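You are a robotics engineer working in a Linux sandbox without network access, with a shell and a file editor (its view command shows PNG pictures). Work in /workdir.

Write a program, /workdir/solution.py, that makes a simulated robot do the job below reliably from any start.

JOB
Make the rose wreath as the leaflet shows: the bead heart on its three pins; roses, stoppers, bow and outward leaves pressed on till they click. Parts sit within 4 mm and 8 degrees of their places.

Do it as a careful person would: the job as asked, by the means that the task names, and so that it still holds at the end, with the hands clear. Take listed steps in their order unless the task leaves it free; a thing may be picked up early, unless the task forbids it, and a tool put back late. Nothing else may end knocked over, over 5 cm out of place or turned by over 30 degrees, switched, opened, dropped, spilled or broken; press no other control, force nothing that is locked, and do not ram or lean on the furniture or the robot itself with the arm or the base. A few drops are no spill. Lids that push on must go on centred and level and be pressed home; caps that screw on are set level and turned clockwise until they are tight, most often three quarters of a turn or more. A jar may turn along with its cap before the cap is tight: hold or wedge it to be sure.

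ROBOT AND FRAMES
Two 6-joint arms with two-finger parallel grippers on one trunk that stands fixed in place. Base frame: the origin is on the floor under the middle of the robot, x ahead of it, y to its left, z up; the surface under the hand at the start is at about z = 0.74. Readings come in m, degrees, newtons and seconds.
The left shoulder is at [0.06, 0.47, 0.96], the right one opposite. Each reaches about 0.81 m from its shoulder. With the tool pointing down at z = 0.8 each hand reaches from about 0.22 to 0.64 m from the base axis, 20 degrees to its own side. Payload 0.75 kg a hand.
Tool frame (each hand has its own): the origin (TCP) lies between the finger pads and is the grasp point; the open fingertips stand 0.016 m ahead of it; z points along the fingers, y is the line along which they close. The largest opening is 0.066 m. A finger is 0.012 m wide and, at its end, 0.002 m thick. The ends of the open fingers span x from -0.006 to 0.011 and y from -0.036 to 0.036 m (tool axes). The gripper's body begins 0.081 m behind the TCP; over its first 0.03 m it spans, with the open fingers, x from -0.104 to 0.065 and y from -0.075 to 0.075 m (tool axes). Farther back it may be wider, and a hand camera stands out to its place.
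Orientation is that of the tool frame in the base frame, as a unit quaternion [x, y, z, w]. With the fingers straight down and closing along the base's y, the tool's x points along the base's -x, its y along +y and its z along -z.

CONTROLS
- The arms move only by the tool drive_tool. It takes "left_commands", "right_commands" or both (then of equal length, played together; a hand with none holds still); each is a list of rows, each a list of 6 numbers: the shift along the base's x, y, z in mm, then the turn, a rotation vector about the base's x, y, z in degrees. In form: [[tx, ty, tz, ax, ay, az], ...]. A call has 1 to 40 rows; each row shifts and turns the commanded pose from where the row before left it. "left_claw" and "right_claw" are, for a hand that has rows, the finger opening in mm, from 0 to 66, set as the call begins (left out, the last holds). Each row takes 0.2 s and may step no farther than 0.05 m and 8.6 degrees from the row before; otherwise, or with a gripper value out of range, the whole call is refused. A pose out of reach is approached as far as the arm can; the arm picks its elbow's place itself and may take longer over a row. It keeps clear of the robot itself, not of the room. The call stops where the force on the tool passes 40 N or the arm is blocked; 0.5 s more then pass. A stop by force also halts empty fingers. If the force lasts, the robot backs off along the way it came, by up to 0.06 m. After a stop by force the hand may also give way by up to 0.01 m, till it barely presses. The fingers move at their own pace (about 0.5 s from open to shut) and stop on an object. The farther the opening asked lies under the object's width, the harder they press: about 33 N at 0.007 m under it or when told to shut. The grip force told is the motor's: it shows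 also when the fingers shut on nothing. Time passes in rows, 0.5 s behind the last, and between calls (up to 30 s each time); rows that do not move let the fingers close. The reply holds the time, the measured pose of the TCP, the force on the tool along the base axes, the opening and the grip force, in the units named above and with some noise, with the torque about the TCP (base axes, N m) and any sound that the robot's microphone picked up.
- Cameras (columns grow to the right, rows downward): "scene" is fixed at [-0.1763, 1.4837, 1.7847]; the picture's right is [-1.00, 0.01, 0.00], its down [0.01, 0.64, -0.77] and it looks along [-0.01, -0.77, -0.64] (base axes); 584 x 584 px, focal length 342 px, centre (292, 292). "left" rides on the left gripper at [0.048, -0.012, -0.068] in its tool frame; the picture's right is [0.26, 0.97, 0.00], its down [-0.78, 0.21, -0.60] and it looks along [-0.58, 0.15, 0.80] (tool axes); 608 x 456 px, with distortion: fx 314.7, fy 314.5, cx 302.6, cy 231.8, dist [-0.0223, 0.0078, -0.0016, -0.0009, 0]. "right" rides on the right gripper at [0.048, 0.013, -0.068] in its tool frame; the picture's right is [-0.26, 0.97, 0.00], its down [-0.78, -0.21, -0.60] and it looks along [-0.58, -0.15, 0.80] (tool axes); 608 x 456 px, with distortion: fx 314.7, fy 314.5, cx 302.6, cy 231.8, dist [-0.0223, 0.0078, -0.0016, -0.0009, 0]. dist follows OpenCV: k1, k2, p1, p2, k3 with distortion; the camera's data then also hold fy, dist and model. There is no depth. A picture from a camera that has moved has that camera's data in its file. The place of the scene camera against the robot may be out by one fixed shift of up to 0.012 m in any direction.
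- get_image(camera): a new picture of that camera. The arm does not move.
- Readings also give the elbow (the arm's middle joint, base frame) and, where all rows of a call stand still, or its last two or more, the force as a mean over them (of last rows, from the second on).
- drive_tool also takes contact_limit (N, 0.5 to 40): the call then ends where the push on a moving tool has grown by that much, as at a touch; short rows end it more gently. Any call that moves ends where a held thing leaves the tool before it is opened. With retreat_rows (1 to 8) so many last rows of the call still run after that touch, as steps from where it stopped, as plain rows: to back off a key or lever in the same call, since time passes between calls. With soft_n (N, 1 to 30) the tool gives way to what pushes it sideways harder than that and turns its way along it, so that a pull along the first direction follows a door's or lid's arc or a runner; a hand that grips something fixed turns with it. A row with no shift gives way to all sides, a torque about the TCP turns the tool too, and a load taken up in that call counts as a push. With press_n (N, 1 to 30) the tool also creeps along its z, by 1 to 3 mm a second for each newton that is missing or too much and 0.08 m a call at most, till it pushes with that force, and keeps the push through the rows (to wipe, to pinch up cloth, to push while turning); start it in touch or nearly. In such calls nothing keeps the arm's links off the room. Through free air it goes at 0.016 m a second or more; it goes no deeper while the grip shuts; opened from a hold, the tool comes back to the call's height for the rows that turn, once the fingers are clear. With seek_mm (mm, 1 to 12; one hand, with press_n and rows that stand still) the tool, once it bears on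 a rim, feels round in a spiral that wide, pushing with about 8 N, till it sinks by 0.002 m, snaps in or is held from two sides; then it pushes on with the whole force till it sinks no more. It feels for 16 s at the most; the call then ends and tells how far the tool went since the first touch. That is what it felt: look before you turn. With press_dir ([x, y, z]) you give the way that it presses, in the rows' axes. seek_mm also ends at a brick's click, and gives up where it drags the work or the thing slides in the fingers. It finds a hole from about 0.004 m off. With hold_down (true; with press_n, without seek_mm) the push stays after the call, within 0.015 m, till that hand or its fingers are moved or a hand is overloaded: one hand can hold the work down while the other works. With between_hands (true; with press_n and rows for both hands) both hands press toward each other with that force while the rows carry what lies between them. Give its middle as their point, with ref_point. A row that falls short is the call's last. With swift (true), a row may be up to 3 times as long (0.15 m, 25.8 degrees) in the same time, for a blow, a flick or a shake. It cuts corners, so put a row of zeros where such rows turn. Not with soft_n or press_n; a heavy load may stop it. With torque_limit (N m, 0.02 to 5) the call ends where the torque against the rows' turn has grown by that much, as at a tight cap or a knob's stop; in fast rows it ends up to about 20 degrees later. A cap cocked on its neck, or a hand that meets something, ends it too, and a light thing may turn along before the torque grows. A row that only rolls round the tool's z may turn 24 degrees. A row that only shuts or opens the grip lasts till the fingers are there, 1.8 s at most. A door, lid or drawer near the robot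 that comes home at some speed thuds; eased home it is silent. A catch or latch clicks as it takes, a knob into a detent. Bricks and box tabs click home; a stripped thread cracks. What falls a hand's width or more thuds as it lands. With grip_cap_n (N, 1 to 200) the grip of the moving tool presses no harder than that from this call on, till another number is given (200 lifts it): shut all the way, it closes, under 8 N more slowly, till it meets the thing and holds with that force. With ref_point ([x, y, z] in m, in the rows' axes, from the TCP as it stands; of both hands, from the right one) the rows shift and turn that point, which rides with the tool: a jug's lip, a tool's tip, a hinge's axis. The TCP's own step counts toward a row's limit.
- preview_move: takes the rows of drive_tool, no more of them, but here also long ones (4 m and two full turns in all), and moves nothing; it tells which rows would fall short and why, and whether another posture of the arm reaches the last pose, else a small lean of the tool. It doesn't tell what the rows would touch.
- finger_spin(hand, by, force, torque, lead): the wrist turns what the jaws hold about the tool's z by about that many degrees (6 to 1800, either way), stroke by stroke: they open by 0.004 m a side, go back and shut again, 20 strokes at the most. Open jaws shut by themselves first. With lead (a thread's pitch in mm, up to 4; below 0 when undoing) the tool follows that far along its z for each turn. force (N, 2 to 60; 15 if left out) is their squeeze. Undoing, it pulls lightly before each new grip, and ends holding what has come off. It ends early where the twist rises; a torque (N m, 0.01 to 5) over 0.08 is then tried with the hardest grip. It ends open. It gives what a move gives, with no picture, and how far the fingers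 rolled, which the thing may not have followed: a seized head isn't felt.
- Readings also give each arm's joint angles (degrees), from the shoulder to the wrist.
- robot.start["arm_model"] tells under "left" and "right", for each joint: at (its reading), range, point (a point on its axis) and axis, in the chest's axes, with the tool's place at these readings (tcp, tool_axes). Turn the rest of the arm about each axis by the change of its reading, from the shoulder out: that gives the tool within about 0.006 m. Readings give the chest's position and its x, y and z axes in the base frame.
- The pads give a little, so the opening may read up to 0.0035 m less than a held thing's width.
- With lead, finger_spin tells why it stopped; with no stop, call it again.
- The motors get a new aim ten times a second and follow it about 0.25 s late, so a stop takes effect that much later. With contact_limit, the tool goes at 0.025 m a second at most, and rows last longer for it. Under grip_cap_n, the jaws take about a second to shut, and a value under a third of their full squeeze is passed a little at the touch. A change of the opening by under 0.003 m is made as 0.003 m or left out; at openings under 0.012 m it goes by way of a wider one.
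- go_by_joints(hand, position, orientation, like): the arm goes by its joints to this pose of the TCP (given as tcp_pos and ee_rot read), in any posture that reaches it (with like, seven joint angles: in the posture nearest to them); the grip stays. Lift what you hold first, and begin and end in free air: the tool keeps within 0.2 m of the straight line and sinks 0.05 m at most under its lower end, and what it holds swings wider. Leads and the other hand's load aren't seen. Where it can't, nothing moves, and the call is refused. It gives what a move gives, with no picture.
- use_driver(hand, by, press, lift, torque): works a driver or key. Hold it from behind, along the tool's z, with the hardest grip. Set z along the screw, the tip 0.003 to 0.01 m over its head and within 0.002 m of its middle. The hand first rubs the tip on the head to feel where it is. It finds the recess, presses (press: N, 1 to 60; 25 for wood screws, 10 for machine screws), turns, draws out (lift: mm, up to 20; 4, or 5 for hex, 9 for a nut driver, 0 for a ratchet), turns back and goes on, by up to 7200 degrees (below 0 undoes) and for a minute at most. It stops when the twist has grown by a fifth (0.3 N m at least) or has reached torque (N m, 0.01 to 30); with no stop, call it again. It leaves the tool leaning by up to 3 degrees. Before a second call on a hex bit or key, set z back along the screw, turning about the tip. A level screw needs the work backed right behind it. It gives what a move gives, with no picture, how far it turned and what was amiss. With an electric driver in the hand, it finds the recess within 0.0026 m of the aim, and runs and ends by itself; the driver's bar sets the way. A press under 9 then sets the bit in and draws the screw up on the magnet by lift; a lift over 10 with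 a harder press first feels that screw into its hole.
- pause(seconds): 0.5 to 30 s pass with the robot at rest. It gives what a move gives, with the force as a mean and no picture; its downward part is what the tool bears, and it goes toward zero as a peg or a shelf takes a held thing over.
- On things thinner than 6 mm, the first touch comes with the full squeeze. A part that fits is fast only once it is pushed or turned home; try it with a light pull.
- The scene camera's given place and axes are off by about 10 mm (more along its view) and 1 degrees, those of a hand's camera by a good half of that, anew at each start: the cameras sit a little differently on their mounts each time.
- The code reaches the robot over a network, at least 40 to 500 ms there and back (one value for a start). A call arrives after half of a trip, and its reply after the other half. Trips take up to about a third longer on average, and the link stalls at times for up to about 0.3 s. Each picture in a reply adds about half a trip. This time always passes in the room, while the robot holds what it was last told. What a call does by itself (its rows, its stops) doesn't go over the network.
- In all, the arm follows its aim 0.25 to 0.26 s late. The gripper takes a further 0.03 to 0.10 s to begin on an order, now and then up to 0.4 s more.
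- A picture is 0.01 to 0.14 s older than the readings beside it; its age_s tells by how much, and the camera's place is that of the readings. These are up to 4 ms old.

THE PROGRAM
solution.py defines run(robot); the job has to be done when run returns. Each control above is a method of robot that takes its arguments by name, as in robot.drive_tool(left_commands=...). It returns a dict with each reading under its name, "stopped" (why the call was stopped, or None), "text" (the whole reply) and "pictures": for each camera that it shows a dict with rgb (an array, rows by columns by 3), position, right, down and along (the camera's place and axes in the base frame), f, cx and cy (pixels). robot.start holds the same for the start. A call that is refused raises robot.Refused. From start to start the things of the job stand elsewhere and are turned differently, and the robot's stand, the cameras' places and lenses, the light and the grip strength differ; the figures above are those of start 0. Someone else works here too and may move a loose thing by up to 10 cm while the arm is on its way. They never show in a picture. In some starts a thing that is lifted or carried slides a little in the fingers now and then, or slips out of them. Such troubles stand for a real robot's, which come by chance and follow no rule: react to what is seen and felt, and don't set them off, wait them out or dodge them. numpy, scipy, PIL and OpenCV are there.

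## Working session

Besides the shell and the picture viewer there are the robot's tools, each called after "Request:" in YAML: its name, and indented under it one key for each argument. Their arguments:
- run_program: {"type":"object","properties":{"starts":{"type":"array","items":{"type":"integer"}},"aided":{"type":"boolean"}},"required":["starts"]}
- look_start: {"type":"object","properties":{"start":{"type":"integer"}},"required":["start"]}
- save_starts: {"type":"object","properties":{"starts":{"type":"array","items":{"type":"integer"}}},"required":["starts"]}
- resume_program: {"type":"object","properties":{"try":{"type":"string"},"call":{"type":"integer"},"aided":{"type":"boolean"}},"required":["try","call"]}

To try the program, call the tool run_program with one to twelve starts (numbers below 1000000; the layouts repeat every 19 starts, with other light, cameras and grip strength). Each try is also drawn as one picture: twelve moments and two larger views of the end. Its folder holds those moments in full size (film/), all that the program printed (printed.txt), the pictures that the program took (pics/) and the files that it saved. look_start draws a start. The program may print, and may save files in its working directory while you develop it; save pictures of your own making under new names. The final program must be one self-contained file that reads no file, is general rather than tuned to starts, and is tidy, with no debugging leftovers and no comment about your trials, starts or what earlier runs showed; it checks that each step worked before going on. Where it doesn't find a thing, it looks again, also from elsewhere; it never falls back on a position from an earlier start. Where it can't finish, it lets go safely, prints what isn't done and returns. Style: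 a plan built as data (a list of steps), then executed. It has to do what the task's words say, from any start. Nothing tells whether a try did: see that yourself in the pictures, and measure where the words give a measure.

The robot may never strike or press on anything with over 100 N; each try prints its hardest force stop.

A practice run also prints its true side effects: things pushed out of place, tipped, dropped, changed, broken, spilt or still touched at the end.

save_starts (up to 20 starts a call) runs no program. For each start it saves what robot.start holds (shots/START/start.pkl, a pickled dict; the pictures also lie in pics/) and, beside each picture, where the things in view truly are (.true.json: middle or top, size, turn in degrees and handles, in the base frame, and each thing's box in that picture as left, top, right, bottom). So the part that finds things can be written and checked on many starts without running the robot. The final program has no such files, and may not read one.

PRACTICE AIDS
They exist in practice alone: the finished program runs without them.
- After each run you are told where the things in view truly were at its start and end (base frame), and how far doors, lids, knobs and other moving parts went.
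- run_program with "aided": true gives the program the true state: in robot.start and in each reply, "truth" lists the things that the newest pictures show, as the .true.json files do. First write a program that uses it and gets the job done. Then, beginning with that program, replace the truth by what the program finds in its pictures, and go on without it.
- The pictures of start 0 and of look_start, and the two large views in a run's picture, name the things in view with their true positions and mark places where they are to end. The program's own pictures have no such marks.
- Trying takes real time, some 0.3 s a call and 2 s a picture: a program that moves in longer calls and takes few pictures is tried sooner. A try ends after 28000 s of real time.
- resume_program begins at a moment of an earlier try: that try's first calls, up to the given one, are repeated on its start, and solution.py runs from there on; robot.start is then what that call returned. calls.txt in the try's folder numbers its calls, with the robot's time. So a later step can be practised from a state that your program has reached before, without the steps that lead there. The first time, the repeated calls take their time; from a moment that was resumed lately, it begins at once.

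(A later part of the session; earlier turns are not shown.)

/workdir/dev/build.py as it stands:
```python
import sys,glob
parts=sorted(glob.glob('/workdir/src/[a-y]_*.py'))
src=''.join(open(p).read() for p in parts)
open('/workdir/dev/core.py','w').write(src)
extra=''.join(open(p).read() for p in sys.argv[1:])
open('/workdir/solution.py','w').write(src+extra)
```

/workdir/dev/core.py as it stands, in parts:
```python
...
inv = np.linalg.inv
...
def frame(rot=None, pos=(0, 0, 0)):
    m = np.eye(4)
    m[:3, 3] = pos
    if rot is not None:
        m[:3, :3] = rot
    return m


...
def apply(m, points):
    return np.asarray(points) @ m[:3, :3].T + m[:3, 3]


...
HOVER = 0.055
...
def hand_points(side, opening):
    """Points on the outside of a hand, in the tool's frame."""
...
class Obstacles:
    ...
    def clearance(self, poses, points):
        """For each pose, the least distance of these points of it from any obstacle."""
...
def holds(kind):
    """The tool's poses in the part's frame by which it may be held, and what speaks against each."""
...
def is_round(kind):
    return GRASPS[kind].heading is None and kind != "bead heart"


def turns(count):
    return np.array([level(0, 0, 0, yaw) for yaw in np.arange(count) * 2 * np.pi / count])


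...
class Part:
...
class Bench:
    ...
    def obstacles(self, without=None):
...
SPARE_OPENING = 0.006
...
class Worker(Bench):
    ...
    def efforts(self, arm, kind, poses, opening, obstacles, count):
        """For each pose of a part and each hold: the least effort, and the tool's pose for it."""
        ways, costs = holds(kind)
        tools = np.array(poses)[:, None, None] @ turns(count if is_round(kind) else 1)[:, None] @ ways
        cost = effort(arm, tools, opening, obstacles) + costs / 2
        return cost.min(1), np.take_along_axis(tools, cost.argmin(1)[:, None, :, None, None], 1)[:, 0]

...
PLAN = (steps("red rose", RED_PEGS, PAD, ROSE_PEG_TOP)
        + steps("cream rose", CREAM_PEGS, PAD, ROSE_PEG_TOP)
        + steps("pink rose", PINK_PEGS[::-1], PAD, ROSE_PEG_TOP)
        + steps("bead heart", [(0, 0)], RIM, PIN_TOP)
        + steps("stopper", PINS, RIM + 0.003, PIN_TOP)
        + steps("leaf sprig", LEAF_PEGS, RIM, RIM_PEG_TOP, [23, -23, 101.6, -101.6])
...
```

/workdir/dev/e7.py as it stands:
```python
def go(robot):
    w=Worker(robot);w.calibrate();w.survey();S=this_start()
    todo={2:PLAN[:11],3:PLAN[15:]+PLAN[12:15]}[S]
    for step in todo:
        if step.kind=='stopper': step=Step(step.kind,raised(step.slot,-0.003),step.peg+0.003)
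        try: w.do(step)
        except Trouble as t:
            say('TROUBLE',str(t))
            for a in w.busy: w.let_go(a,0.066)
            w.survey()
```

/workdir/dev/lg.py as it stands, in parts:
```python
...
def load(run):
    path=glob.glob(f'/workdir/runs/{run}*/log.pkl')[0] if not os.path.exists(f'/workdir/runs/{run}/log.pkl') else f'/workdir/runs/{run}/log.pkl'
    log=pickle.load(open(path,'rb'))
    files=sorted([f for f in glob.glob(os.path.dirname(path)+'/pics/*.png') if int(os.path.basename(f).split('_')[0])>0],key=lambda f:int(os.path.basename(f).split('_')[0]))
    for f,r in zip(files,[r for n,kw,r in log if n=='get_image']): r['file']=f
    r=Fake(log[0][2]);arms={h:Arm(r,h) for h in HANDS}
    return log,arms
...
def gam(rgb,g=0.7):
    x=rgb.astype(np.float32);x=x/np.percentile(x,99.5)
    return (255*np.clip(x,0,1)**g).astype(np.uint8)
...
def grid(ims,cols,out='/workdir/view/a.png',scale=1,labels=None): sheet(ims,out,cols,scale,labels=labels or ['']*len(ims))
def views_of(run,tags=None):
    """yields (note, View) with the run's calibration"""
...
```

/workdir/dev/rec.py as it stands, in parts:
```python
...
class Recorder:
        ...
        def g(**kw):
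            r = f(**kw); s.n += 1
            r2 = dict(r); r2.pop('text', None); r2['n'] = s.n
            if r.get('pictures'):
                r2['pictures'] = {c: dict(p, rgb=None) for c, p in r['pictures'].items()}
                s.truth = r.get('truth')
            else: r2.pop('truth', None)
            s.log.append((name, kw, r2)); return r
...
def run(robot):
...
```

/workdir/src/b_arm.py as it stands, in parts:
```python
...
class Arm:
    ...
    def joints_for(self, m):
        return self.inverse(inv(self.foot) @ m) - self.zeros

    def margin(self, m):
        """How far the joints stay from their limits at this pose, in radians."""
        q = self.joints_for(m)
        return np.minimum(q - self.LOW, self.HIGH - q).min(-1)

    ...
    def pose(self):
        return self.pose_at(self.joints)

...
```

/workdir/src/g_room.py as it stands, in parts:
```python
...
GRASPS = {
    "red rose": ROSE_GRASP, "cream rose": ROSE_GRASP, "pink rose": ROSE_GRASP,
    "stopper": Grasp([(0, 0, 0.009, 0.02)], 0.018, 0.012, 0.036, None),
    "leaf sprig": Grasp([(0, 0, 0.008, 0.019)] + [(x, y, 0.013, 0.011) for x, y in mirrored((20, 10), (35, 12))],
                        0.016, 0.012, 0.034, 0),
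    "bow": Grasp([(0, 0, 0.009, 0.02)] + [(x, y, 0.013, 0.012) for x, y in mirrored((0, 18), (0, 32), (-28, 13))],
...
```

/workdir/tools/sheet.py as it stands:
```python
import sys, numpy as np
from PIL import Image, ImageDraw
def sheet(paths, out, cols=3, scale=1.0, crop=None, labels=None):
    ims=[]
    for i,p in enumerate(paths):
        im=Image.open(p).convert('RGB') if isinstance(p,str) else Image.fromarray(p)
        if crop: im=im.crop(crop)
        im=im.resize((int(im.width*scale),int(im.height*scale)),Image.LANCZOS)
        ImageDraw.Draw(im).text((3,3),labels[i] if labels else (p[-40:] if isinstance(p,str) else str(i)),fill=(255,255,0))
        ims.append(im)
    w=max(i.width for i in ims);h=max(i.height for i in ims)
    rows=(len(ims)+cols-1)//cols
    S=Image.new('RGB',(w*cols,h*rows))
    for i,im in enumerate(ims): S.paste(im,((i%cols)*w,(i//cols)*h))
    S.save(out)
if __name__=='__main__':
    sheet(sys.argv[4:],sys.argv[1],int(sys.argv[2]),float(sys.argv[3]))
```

```bash
cd /workdir; sed -i 's/0.018, 0.012, 0.036, None/0.018, 0.014, 0.036, None/' src/g_room.py; python3 dev/build.py dev/rec.py dev/e7.py; cd dev; cat > an33.py <<'E'
from lg import *
for run in['010_start3','010_start2']:
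    b=pickle.load(open(f'/tmp/w{run}.pkl','rb'));b.parts=[Part(p.kind,p.pose) for p in b.parts]
    print(run,b.form[:2,3],b.leaflet[:2,3])
    for n,step in enumerate(PLAN):
        loose=[p for p in b.parts if p.kind==step.kind and p.slot is None];g=GRASPS[step.kind]
        if n in(11,12,14,16,19):
            print(step.kind,step.slot[:2,3]*1e3)
            for arm in b.arms:
                pl=b.efforts(arm,step.kind,[b.form@step.slot],g.width+SPARE_OPENING,b.obstacles(loose[0]),48)[0][0]
                print('  place',arm.side,pl.round(1) if len(pl)<20 else np.sort(pl)[:5].round(1))
                for p in loose if n!=14 else []:
                    pk=b.efforts(arm,step.kind,[p.pose],g.opening,b.obstacles(p),36)[0][0]
                    if np.isfinite(pk.min()): print('     pick',(p.pose[:2,3]*1e3).round(),pk.round(1) if len(pk)<20 else np.sort(pk)[:5].round(1))
                    elif arm.side=='left': print('     none',(p.pose[:2,3]*1e3).round())
        loose[0].slot=step.slot
E
python3 an33.py
```

```text
010_start3 [0.3871 0.0751] [0.638 0.1  ]
bead heart [0. 0.]
  place left [8.3 9.5 9.7 9.7 inf]
     pick [357. 412.] [0.  0.  0.  0.  0.1]
  place right [8.2 9.4 inf inf inf]
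stopper [123.   0.]
  place left [ inf  inf 10.   7.   9.8  inf  inf  inf  inf]
     pick [552. 284.] [2.  0.4 0.  0.  0.2 0.8 3.5 5.6 7.9]
     pick [578. 238.] [1.8 0.4 0.3 0.  0.2 0.7 2.6 6.8 9.6]
     pick [654. 336.] [12.8  inf  inf  inf  3.6 10.  14.4  inf  inf]
  place right [inf inf inf inf inf inf inf inf inf]
stopper [-46. -85.]
  place left [ 5.   1.2  0.6  0.6  1.1  2.2  7.5 12.7 15.5]
  place right [ 3.1  1.4  0.9  1.   1.3  1.9  4.5 15.5 18.8]
leaf sprig [140.7 -97.9]
  place left [inf inf inf inf inf]
     pick [553. 431.] [0.  0.  0.2 0.3 0.5]
     pick [288. 195.] [0.  0.  0.1 0.3 0.4]
     pick [334. 408.] [0.  0.3 0.5 0.5 0.7]
  place right [11.4 12.3 13.4 13.7 14.4]
     pick [288. 195.] [12.  14.9 15.8  inf  inf]
bow [-126.    0.]
  place left [3.1 3.1 3.1 3.1 3.1]
     pick [289. -27.] [0.  0.1 0.2 0.5 0.6]
  place right [3.3 3.5 3.6 3.6 3.7]
     pick [289. -27.] [0.  0.  0.1 0.2 0.4]
010_start2 [0.3488 0.0717] [0.648 0.08 ]
bead heart [0. 0.]
  place left [8.3 8.5 9.2 9.5 inf]
     pick [326. 429.] [0.  0.  0.  0.  0.1]
  place right [8.2 9.3 inf inf inf]
stopper [123.   0.]
  place left [ inf 12.4  7.2  6.6  9.8  inf  inf  inf  inf]
     pick [586. 292.] [1.7 0.4 0.1 0.  0.2 0.6 2.9 6.2 8.7]
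     pick [408. 380.] [1.3 0.3 0.  0.  0.4 1.  1.8 2.8 3.8]
     none [720. 336.]
  place right [inf inf inf inf inf inf inf inf inf]
stopper [-46. -85.]
  place left [ 4.4  1.1  0.6  0.6  1.2  2.3  6.  10.  14.9]
  place right [ 3.3  1.   0.9  1.   1.3  2.   6.  14.9 18.7]
leaf sprig [140.7 -97.9]
  place left [ 2.8  8.5  8.9 11.9 13.1]
     pick [237. 293.] [0.  0.3 0.5 0.5 0.7]
     pick [538. 516.] [0.  0.  0.3 0.3 0.5]
     pick [241. 190.] [0.  0.2 0.3 0.5 0.5]
  place right [ 6.   6.8  9.6 10.6 10.7]
     pick [241. 190.] [5.6 5.8 6.7 inf inf]
bow [-126.    0.]
  place left [3.1 3.1 3.1 3.4 3.4]
     pick [262. -65.] [0.  0.3 0.5 0.6 0.6]
  place right [3.2 3.2 3.2 3.3 3.4]
     pick [262. -65.] [0.  0.  0.1 0.2 0.4]
```

```bash
cd /workdir/dev; cat > an34.py <<'E'
from lg import *
def why(b,arm,kind,pose,opening,obs,n=6,count=36):
    ways,costs=holds(kind);T=(pose@turns(count if is_round(kind) else 1)[:,None]@ways).reshape(-1,4,4);C=np.tile(costs,len(T)//len(costs))
    m=np.degrees(np.minimum(arm.margin(T),arm.margin(frame(pos=(0,0,HOVER))@T)));P=hand_points(arm.side,opening);g=obs.clearance(T,P)*1e3;q=np.degrees(arm.joints_for(T))
    ok=np.flatnonzero(m>0);ok=ok[np.argsort(-g[ok]+abs(q[ok,3])/15)][:n]
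    for i in ok:
        each=np.array([obs.clearance(T[i],p[None]) for p in P]);k=each.argmin()
        print(f'   {arm.side} gap {g[i]:.1f} margin {m[i]:.0f} hold {C[i]:.1f} q',q[i].round(),'lean',np.degrees(np.arccos(-T[i][2,2])).round(),'pt',(P[k]*1e3).round(),'at',(apply(inv(b.form),apply(T[i],P[k]))*1e3).round())
if __name__=='__main__':
  for run in['010_start3','010_start2']:
    b=pickle.load(open(f'/tmp/w{run}.pkl','rb'));b.parts=[Part(p.kind,p.pose) for p in b.parts]
    for n,step in enumerate(PLAN):
        loose=[p for p in b.parts if p.kind==step.kind and p.slot is None];g=GRASPS[step.kind]
        if (n==16 and run[-1]=='3'):
            for arm in b.arms: why(b,arm,step.kind,b.form@step.slot,g.width+SPARE_OPENING,b.obstacles(loose[0]))
        if n==12 and run[-1]=='2':
            p=max(loose,key=lambda p:p.pose[0,3]);print(p.pose[:2,3]);why(b,b.arms[0],p.kind,p.pose,g.opening,b.obstacles(p))
            f=b.obstacles(p).field;im=np.dstack([np.clip(f[k]*6000+128,0,255) for k in(1,6,11)]).astype(np.uint8)[::-1,::-1]
        loose[0].slot=step.slot
  V,arms,form=views_of('010_start2',('survey',))
  grid([im,gam(V[4].rgb)],2)
E
python3 an34.py
```

```text
   left gap -0.4 margin 1 hold 2.6 q [-50.  69.  31.  13.  59. 148.] lean 25.0 pt [ -9. -12.  -1.] at [132. -81.  40.]
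   left gap -1.0 margin 2 hold 2.2 q [-48.  68.  31.   5.  57. -12.] lean 24.0 pt [ 18. -32. -33.] at [  96. -103.   68.]
   left gap -1.9 margin 2 hold 5.2 q [-45.  68.  31.  -3.  57.   8.] lean 24.0 pt [ 11. -18.   5.] at [ 121. -101.   39.]
   left gap -1.2 margin 2 hold 8.7 q [-40.  68.  34. -25.  56.  52.] lean 32.0 pt [  9. -16.  11.] at [124. -95.  33.]
   left gap -5.4 margin 3 hold 8.8 q [ -43.   67.   33.  -12.   57. -151.] lean 25.0 pt [-7. 18.  5.] at [120. -95.  38.]
   left gap -4.9 margin 7 hold 2.4 q [-51.  63.  44.  21.  46. -39.] lean 32.0 pt [ 65. -31. -68.] at [ 42. -90.  68.]
   right gap -1.0 margin 4 hold 6.7 q [44. 66. 33. -2. 65.  7.] lean 16.0 pt [11. 18.  5.] at [122. -89.  40.]
   right gap -1.2 margin 13 hold 7.5 q [45. 57. 53. -4. 46.  9.] lean 24.0 pt [ 9. 16. 11.] at [127. -89.  33.]
   right gap -1.0 margin 8 hold 8.8 q [ 38.  62.  44.  21.  58. 127.] lean 25.0 pt [  8. -14.  17.] at [128. -88.  34.]
   right gap -1.5 margin 6 hold 7.5 q [ 39.  64.  40.  19.  60. -51.] lean 24.0 pt [-5. 16. 11.] at [126. -89.  39.]
   right gap -0.8 margin 3 hold 8.7 q [ 35.  67.  36.  31.  65. -73.] lean 32.0 pt [-5. 16. 11.] at [124. -93.  40.]
   right gap -0.5 margin 5 hold 10.2 q [ 33.  65.  44.  42.  60. -83.] lean 40.0 pt [ 2. 16. 11.] at [125. -99.  37.]
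[0.72  0.336]
   left gap -3.6 margin 5 hold 2.6 q [ -10.   65.   42.   -6.   48. -167.] lean 25.0 pt [ 22.  45. -50.] at [353. 218.  77.]
   left gap -5.1 margin 12 hold 4.0 q [-12.  57.  64.   4.  19.  -5.] lean 40.0 pt [-25. -45. -50.] at [350. 216.  78.]
   left gap -4.5 margin 0 hold 2.6 q [  -7.   70.   33.  -16.   57. -141.] lean 25.0 pt [-20. -39. -33.] at [373. 312.  44.]
   left gap -4.9 margin 3 hold 2.6 q [  -9.   67.   39.  -11.   51. -153.] lean 25.0 pt [-20. -39. -33.] at [364. 310.  44.]
   left gap -4.2 margin 0 hold 2.4 q [ -5.  70.  35. -27.  55.  57.] lean 32.0 pt [ 18.  39. -33.] at [384. 310.  42.]
   left gap -3.9 margin 11 hold 4.0 q [ -7.  59.  60. -34.  27.  49.] lean 40.0 pt [ 22.  23. -50.] at [342. 304.  47.]
```

View /workdir/view/a.png

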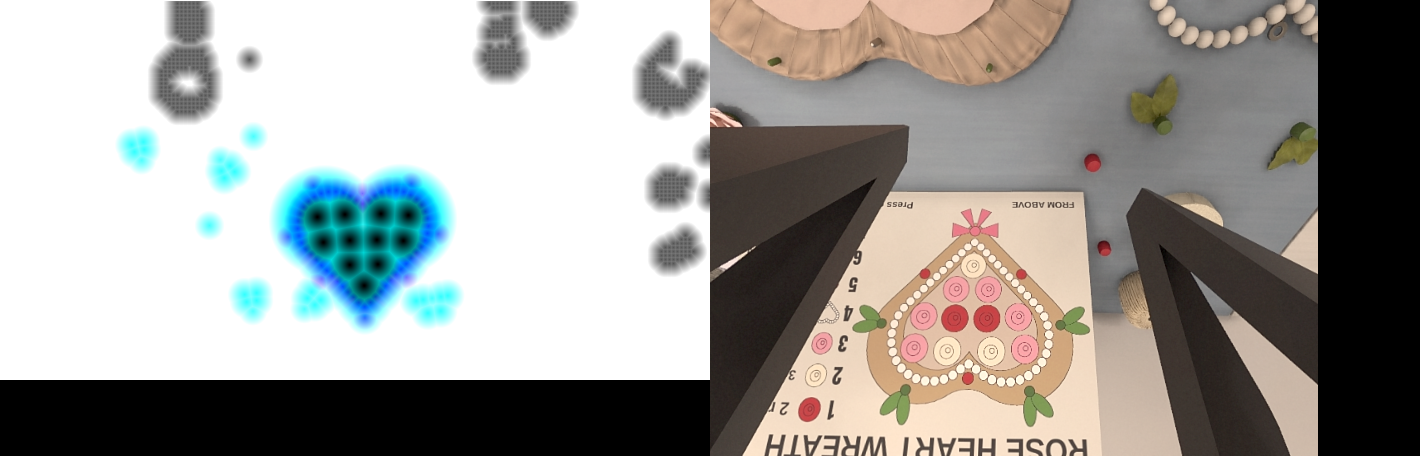

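```bash
cd /workdir; ls; ls src dev runs; wc -l src/*
```

```text
dev
pics
runs
shots
solution.py
src
start0
tools
view
dev:
__pycache__
an1.py
an10.py
an11.py
an12.py
an13.py
an14.py
an15.py
an16.py
an17.py
an18.py
an19.py
an2.py
an20.py
an21.py
an22.py
an23.py
an24.py
an25.py
an26.py
an27.py
an28.py
an29.py
an3.py
an30.py
an31.py
an32.py
an33.py
an34.py
an4.py
an5.py
an6.py
an7.py
an8.py
an9.py
ba1.pkl
ba1.py
ba2.pkl
ba2.py
beads0.pkl
beads1.pkl
bow1.pkl
build.py
core.py
e3.py
e4.py
e5.py
e6.py
e7.py
form1.pkl
gen.py
kin.py
leaf1.pkl
learn.py
lg.py
rec.py
rose0.pkl
rose1.pkl
rose2.pkl
simplan.py
small.pkl
views.pkl
x.py

runs:
002_start1
003_start0
004_start3
004_start7
005_start10
005_start15
005_start2
005_start5
006_start15
006_start2
006_start5
007_start2
007_start5
008_start2
008_start5
009_start0
009_start3
009_start6
010_start2
010_start3

src:
a_base.py
b_arm.py
c_view.py
d_calib.py
e_shapes.py
f_find.py
g_room.py
h_bench.py
j_job.py
p_plan.py
   89 src/a_base.py
  149 src/b_arm.py
  113 src/c_view.py
  113 src/d_calib.py
   74 src/e_shapes.py
  185 src/f_find.py
  124 src/g_room.py
  215 src/h_bench.py
  341 src/j_job.py
   15 src/p_plan.py
 1418 total
```

```bash
cd /workdir; cat src/a_base.py src/b_arm.py src/c_view.py
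```

```text
import functools
import itertools
from collections import namedtuple

import cv2
import numpy as np
from scipy.ndimage import map_coordinates
from scipy.optimize import least_squares
from scipy.spatial import ConvexHull
from scipy.spatial.transform import Rotation

TABLE = 0.74
HANDS = ("left", "right")
inv = np.linalg.inv
norm = np.linalg.norm
rad = np.radians


class Trouble(Exception):
    """A step did not go as planned."""


# ---------------------------------------------------------------- poses

def rot_y(a):
    c, s = np.cos(a), np.sin(a)
    return np.array([[c, 0, s], [0, 1, 0], [-s, 0, c]])


def rot_z(a):
    c, s = np.cos(a), np.sin(a)
    return np.array([[c, -s, 0], [s, c, 0], [0, 0, 1]])


def frame(rot=None, pos=(0, 0, 0)):
    m = np.eye(4)
    m[:3, 3] = pos
    if rot is not None:
        m[:3, :3] = rot
    return m


def twist(v):
    """The pose with shift v[:3] and rotation vector v[3:]."""
    return frame(cv2.Rodrigues(np.array(v[3:6], float))[0], v[:3])


def turn_between(a, b):
    """Rotation vector, in base axes, that turns pose a into pose b."""
    return Rotation.from_matrix(b[:3, :3] @ a[:3, :3].T).as_rotvec()


def level(x, y, z, yaw):
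    return frame(rot_z(yaw), (x, y, z))


def shifted(m, d):
    return frame(m[:3, :3], m[:3, 3] + d)


def raised(m, dz):
    return shifted(m, (0, 0, dz))


def apply(m, points):
    return np.asarray(points) @ m[:3, :3].T + m[:3, 3]


def wrap(a):
    return (a + np.pi) % (2 * np.pi) - np.pi


def yaw_of(m):
    return np.arctan2(m[1, 0] - m[0, 1], m[0, 0] + m[1, 1])


def tool_pose(pos, heading, lean):
    """Fingers down, the camera looking along heading, the fingertips swung that way by lean."""
    return frame(rot_z(heading) @ rot_y(-lean) @ np.diag([-1.0, 1, -1]), pos)


def circle(radius, z=0.0, n=24):
    a = np.arange(n) * 2 * np.pi / n
    return np.c_[radius * np.cos(a), radius * np.sin(a), np.full(n, z)]
def say(*a):  #dbg
    print(*[np.round(x, 2).tolist() if isinstance(x, (float, np.floating, np.ndarray)) else x for x in a])  #dbg
def note(tag, **kw):  #dbg
    if NOTES: NOTES[0](tag, **kw)  #dbg
NOTES = []  #dbg
# ---------------------------------------------------------------- arms

class Arm:
    """One arm: its kinematics, their calibration, and motion that allows for soft joints with friction.

    Joint vectors q are the motors' readings: pan, shoulder, elbow, roll, pitch, spin.
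    Poses are true ones unless a name says otherwise."""

    UPPER, CRANK, FORE, HAND = np.hypot(0.3, 0.05955), np.arctan2(0.05955, 0.3), 0.3, 0.1997
    LOW, HIGH = rad([-170, -100, 20, -120, 7, -174]), rad([170, 70, 172, 120, 124, 174])
    PLAY = rad([0.21, 0.62, 0.42, 0.08, 0.04, 0.22])
    STIFFNESS = np.array([43, 265, 227, 10.4, 37, 10.4])

    def __init__(self, robot, side):
        self.robot, self.side, self.reply = robot, side, robot.start
        model = robot.start["arm_model"][side]
        self.shoulder = np.array(robot.start["chest position"]) + model["point"][1]
        told = frame(Rotation.from_matrix(np.transpose(model["tool_axes"])).as_matrix(), robot.start[side + "_tcp_pos"])
        self.told_mount = inv(told) @ camera_pose(robot.start["pictures"][side])
        self.mat_colour = mat_colour(robot.start["pictures"][side]["rgb"])
        self.play, self.sent, self.sounds = np.zeros(6), self.joints, ""
        self.set_errors(np.zeros(18))

    def set_errors(self, errors):
        """Camera mount (6), joint zeros (6) and the place of the arm's foot (6)."""
        self.errors = errors
        self.mount = twist(np.r_[errors[:3], 0, 0, 0]) @ self.told_mount @ twist(np.r_[0, 0, 0, errors[3:6]])
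        self.zeros = errors[6:12]
        self.foot = frame(pos=self.shoulder) @ twist(errors[12:]) @ frame(pos=-self.shoulder)

    def forward(self, q):
        upper = rot_z(q[0]) @ rot_y(q[1])
        fore = upper @ rot_y(q[2])
        tool = fore @ rot_z(q[3]) @ rot_y(q[4]) @ rot_z(q[5])
        reach = upper @ [np.sin(self.CRANK), 0, np.cos(self.CRANK)] * self.UPPER + fore[:, 2] * self.FORE
        return frame(tool, self.shoulder + reach + tool[:, 2] * self.HAND)

    def inverse(self, m):
        """Joint angles for a pose or an array of poses; beyond the arm's reach, those of the stretched arm."""
        x, y, z = np.moveaxis(m[..., :3, 3] - m[..., :3, 2] * self.HAND - self.shoulder, -1, 0)
        bend = np.arccos(np.clip((x * x + y * y + z * z - self.UPPER ** 2 - self.FORE ** 2) / (2 * self.UPPER * self.FORE), -1, 1))
        pan = np.arctan2(y, x)
        slope = np.arctan2(np.hypot(x, y), z) + np.arctan2(self.UPPER * np.sin(bend), self.FORE + self.UPPER * np.cos(bend))
        along = np.stack([np.cos(pan) * np.sin(slope), np.sin(pan) * np.sin(slope), np.cos(slope)], -1)
        across = np.stack([-np.sin(pan), np.cos(pan), 0 * pan], -1)
        r = np.stack([np.cross(across, along), across, along], -2) @ m[..., :3, :3]
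        return np.stack([pan, slope - bend - self.CRANK, bend + self.CRANK, np.arctan2(r[..., 1, 2], r[..., 0, 2]),
                         np.arccos(np.clip(r[..., 2, 2], -1, 1)), np.arctan2(r[..., 2, 1], -r[..., 2, 0])], -1)

    def pose_at(self, q):
        return self.foot @ self.forward(q + self.zeros)

    def joints_for(self, m):
        return self.inverse(inv(self.foot) @ m) - self.zeros

    def margin(self, m):
        """How far the joints stay from their limits at this pose, in radians."""
        q = self.joints_for(m)
        return np.minimum(q - self.LOW, self.HIGH - q).min(-1)

    def jacobian(self, q, point):
        """How a point that rides with the tool moves, and how the tool turns, with each joint."""
        here = self.pose_at(q)
        steps = [self.pose_at(q + d) for d in np.eye(6) * 1e-5]
        return np.array([np.r_[apply(m, point) - apply(here, point), turn_between(here, m)] for m in steps]).T / 1e-5

    def bearing(self, pos):
        return np.arctan2(pos[1] - self.shoulder[1], pos[0] - self.shoulder[0])

    def read(self, name):
        return self.reply[f"{self.side}_{name}"]

    @property
    def joints(self):
        return self.inverse(frame(Rotation.from_quat(self.read("ee_rot")).as_matrix(), self.read("tcp_pos")))

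    @property
    def pose(self):
        return self.pose_at(self.joints)

    def look(self):
        return View(self, self.robot.get_image(camera=self.side)["pictures"][self.side])

    def send(self, commands, rest=2, claw=None):
        """Command these joint angles row by row. Returns why the call was stopped, if it was."""
        rows, last = [], self.sent
        for q in commands:
            a, b = self.forward(last), self.forward(q)
            n = int(max(norm(b[:3, 3] - a[:3, 3]) / 0.045, norm(turn_between(a, b)) / rad(8), abs(q - last).max() / rad(12))) + 1
            poses = [self.forward(step) for step in np.linspace(last, q, n + 1)]
            rows += [np.r_[(b[:3, 3] - a[:3, 3]) * 1000, np.degrees(turn_between(a, b))].tolist() for a, b in zip(poses, poses[1:])]
            last = q
        rows += [[0.0] * 6] * rest
        self.sent = last
        options = {} if claw is None else {self.side + "_claw": float(min(claw, 0.066) * 1000)}
        for first in range(0, len(rows), 40):
            self.reply = self.robot.drive_tool(**{self.side + "_commands": rows[first:first + 40]}, **options)
            self.sounds += str(self.reply.get("heard") or "")
            if self.reply["stopped"]:
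                self.sent, self.play = self.joints, np.zeros(6)
                break
        return self.reply["stopped"]

    def follow(self, path, trust=1.0, **options):
        """Go through these joint angles, each joint led by its friction's play.

        Trust is how far the joints' readings tell where the last command lies: not at all while the tool presses."""
        at, commands = self.joints, []
        self.sent = self.sent + trust * (at + self.play - self.sent)
        for q in path:
            moves = abs(q - at) > rad(0.04)
            self.play, at = np.where(moves, np.sign(q - at) * self.PLAY, self.play), np.where(moves, q, at)
            commands.append(at + self.play)
        return self.send(commands, **options)

    def line(self, start, end, step):
        """Joint angles along a straight line between two poses."""
        q0, q1 = self.joints_for(start), self.joints_for(end)
        n = int(max(norm(end[:3, 3] - start[:3, 3]) / step, abs(q1 - q0).max() / rad(7))) + 1
        return [self.joints_for(frame(self.pose_at(q0 + (q1 - q0) * t)[:3, :3], start[:3, 3] * (1 - t) + end[:3, 3] * t))
                for t in np.arange(1, n + 1) / n]

    def glide(self, pose, step=0.02, **options):
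        return self.follow(self.line(self.pose, pose, step), **options)

    def steer(self, pose, point):
        """Joint angles that bring a point of the tool to where it is in this pose, with elbow and roll left alone."""
        q, used = self.joints, [0, 1, 4, 5]
        for _ in range(2):
            here = self.pose_at(q)
            miss = np.r_[apply(pose, point) - apply(here, point), turn_between(here, pose)[2]]
            q[used] += np.linalg.solve(self.jacobian(q, point)[np.ix_([0, 1, 2, 5], used)], miss)
        return q

    def nudge(self, pose, point, **options):
        q = self.steer(pose, point)
        rows = int(norm(apply(pose, point) - apply(self.pose, point)) / 0.005) + 1
        return self.follow(np.linspace(self.joints, q, rows + 1)[1:], **options)

    def relax(self):
        """Take the command back to where the joints stand."""
        self.send([self.joints], rest=1)
        self.play = np.zeros(6)

    def load(self, point, force):
        """How far the commands have to lead the joints for this point of the tool to push down with a force."""
        return -force * self.jacobian(self.joints, point)[2] / self.STIFFNESS


# ---------------------------------------------------------------- pictures

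# One finger in the tool's frame, y counted from its inner face.
FINGER = np.array([(x, y, z) for z, xs, ys in [(16.8, (-3, 8), (0, 2.8)), (-50, (-25, 22), (5, 27)), (-60, (-25, 22), (5, 27))]
                   for x in xs for y in ys]) / 1000


def camera_pose(picture):
    axes = np.transpose([picture["right"], picture["down"], picture["along"]])
    return frame(Rotation.from_matrix(axes).as_matrix(), picture["position"])


def tints(rgb):
    """How much warmer than grey a colour is, and how much greener, whatever its brightness."""
    r, g, b = np.moveaxis(np.log(rgb + 6.0), -1, 0)
    return r - b, g - (r + b) / 2


def mat_colour(rgb):
    """The colour of the work mat: the bluest of the well-lit surfaces."""
    colours = blur(rgb.astype(np.float32), 2)[::4, ::4].reshape(-1, 3)
    warm, green = tints(colours)
    own = colours.mean(1) > 0.45 * np.percentile(colours.mean(1), 95)
    own &= warm < np.percentile(warm[own], 3) + 0.16
    own &= green < np.percentile(green[own], 10) + 0.05
    return np.median(colours[own], 0)


class View:
    """A picture of a hand camera, with the arm's joints as it was taken. The mat is grey (120) in it."""

    def __init__(self, arm, picture):
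        self.arm, self.raw = arm, picture["rgb"]
        self.joints = arm.inverse(camera_pose(picture) @ inv(arm.told_mount))
        self.opening = arm.read("grip_width")
        self.focal = np.array([picture["f"], picture["fy"]])
        self.centre = np.array([picture["cx"], picture["cy"]]) - 0.5
        self.dist = np.array(picture["dist"][:4])
        self.refresh()
        fingers = [(FINGER + (0, self.opening / 2, 0)) * (1, side, 1) for side in (1, -1)]
        self.fingers = cv2.dilate(self.cover(fingers, self.tool), disc(9))
        self.hidden = self.fingers

    def hide(self, mask):
        self.hidden = self.hidden | mask

    def refresh(self):
        self.tool = self.arm.pose_at(self.joints)
        self.camera = self.tool @ self.arm.mount

    @property
    def rgb(self):
        return self.raw * (120 / self.arm.mat_colour).astype(np.float32)

    def project(self, points, camera=None):
        camera = self.camera if camera is None else camera
        p = (np.asarray(points) - camera[:3, 3]) @ camera[:3, :3]
        x, y = (np.clip(p[..., i] / np.maximum(p[..., 2], 1e-3), -9, 9) for i in (0, 1))
        k1, k2, p1, p2 = self.dist
        r2 = np.minimum(x * x + y * y, 4)
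        k = 1 + k1 * r2 + k2 * r2 * r2
        bent = [x * k + 2 * p1 * x * y + p2 * (r2 + 2 * x * x), y * k + p1 * (r2 + 2 * y * y) + 2 * p2 * x * y]
        return np.stack(bent, -1) * self.focal + self.centre

    def rays(self, pixels):
        flat = (np.reshape(pixels, (-1, 1, 2)) - self.centre) / self.focal
        flat = cv2.undistortPoints(flat, np.eye(3), self.dist).reshape(-1, 2)
        return np.c_[flat, np.ones(len(flat))] @ self.camera[:3, :3].T

    def on_plane(self, pixels, z):
        d = self.rays(pixels)
        return self.camera[:3, 3] + d * ((z - self.camera[2, 3]) / np.minimum(d[:, 2], -1e-3))[:, None]

    def inside(self, pixels, border=3):
        size = np.array(self.raw.shape[1::-1])
        return ((pixels > border) & (pixels < size - 1 - border)).all(-1)

    def cover(self, pieces, pose):
        """Mask of the pixels that these convex pieces cover."""
        mask = np.zeros(self.raw.shape[:2], np.uint8)
        for piece in pieces:
            corners = hull(self.project(apply(pose, piece)))
            cv2.fillConvexPoly(mask, np.round(corners * 16).astype(np.int32), 1, shift=4)
        return mask

    def tinted(self, warm, green):
        """Mask of the pixels whose tints lie in these ranges."""
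        smooth = blur(self.rgb, 0.9)
        w, g = tints(smooth)
        return ((warm[0] < w) & (w < warm[1]) & (green[0] < g) & (g < green[1]) & (smooth.max(2) > 38)).astype(np.float32)


def sample(image, pixels):
    pixels = np.asarray(pixels, np.float32)
    if not pixels.size:
        return np.zeros(pixels.shape[:-1] + image.shape[2:], image.dtype)
    grid = pixels.reshape(len(pixels), -1, 2)
    values = cv2.remap(image, grid[..., 0], grid[..., 1], cv2.INTER_LINEAR, borderMode=cv2.BORDER_REPLICATE)
    return values.reshape(pixels.shape[:-1] + image.shape[2:])


def disc(size):
    return cv2.getStructuringElement(cv2.MORPH_ELLIPSE, (size, size))


def blur(image, sigma):
    return cv2.GaussianBlur(image, (0, 0), sigma)


def hull(pixels):
    return cv2.convexHull(np.asarray(pixels, np.float32))[:, 0]
```

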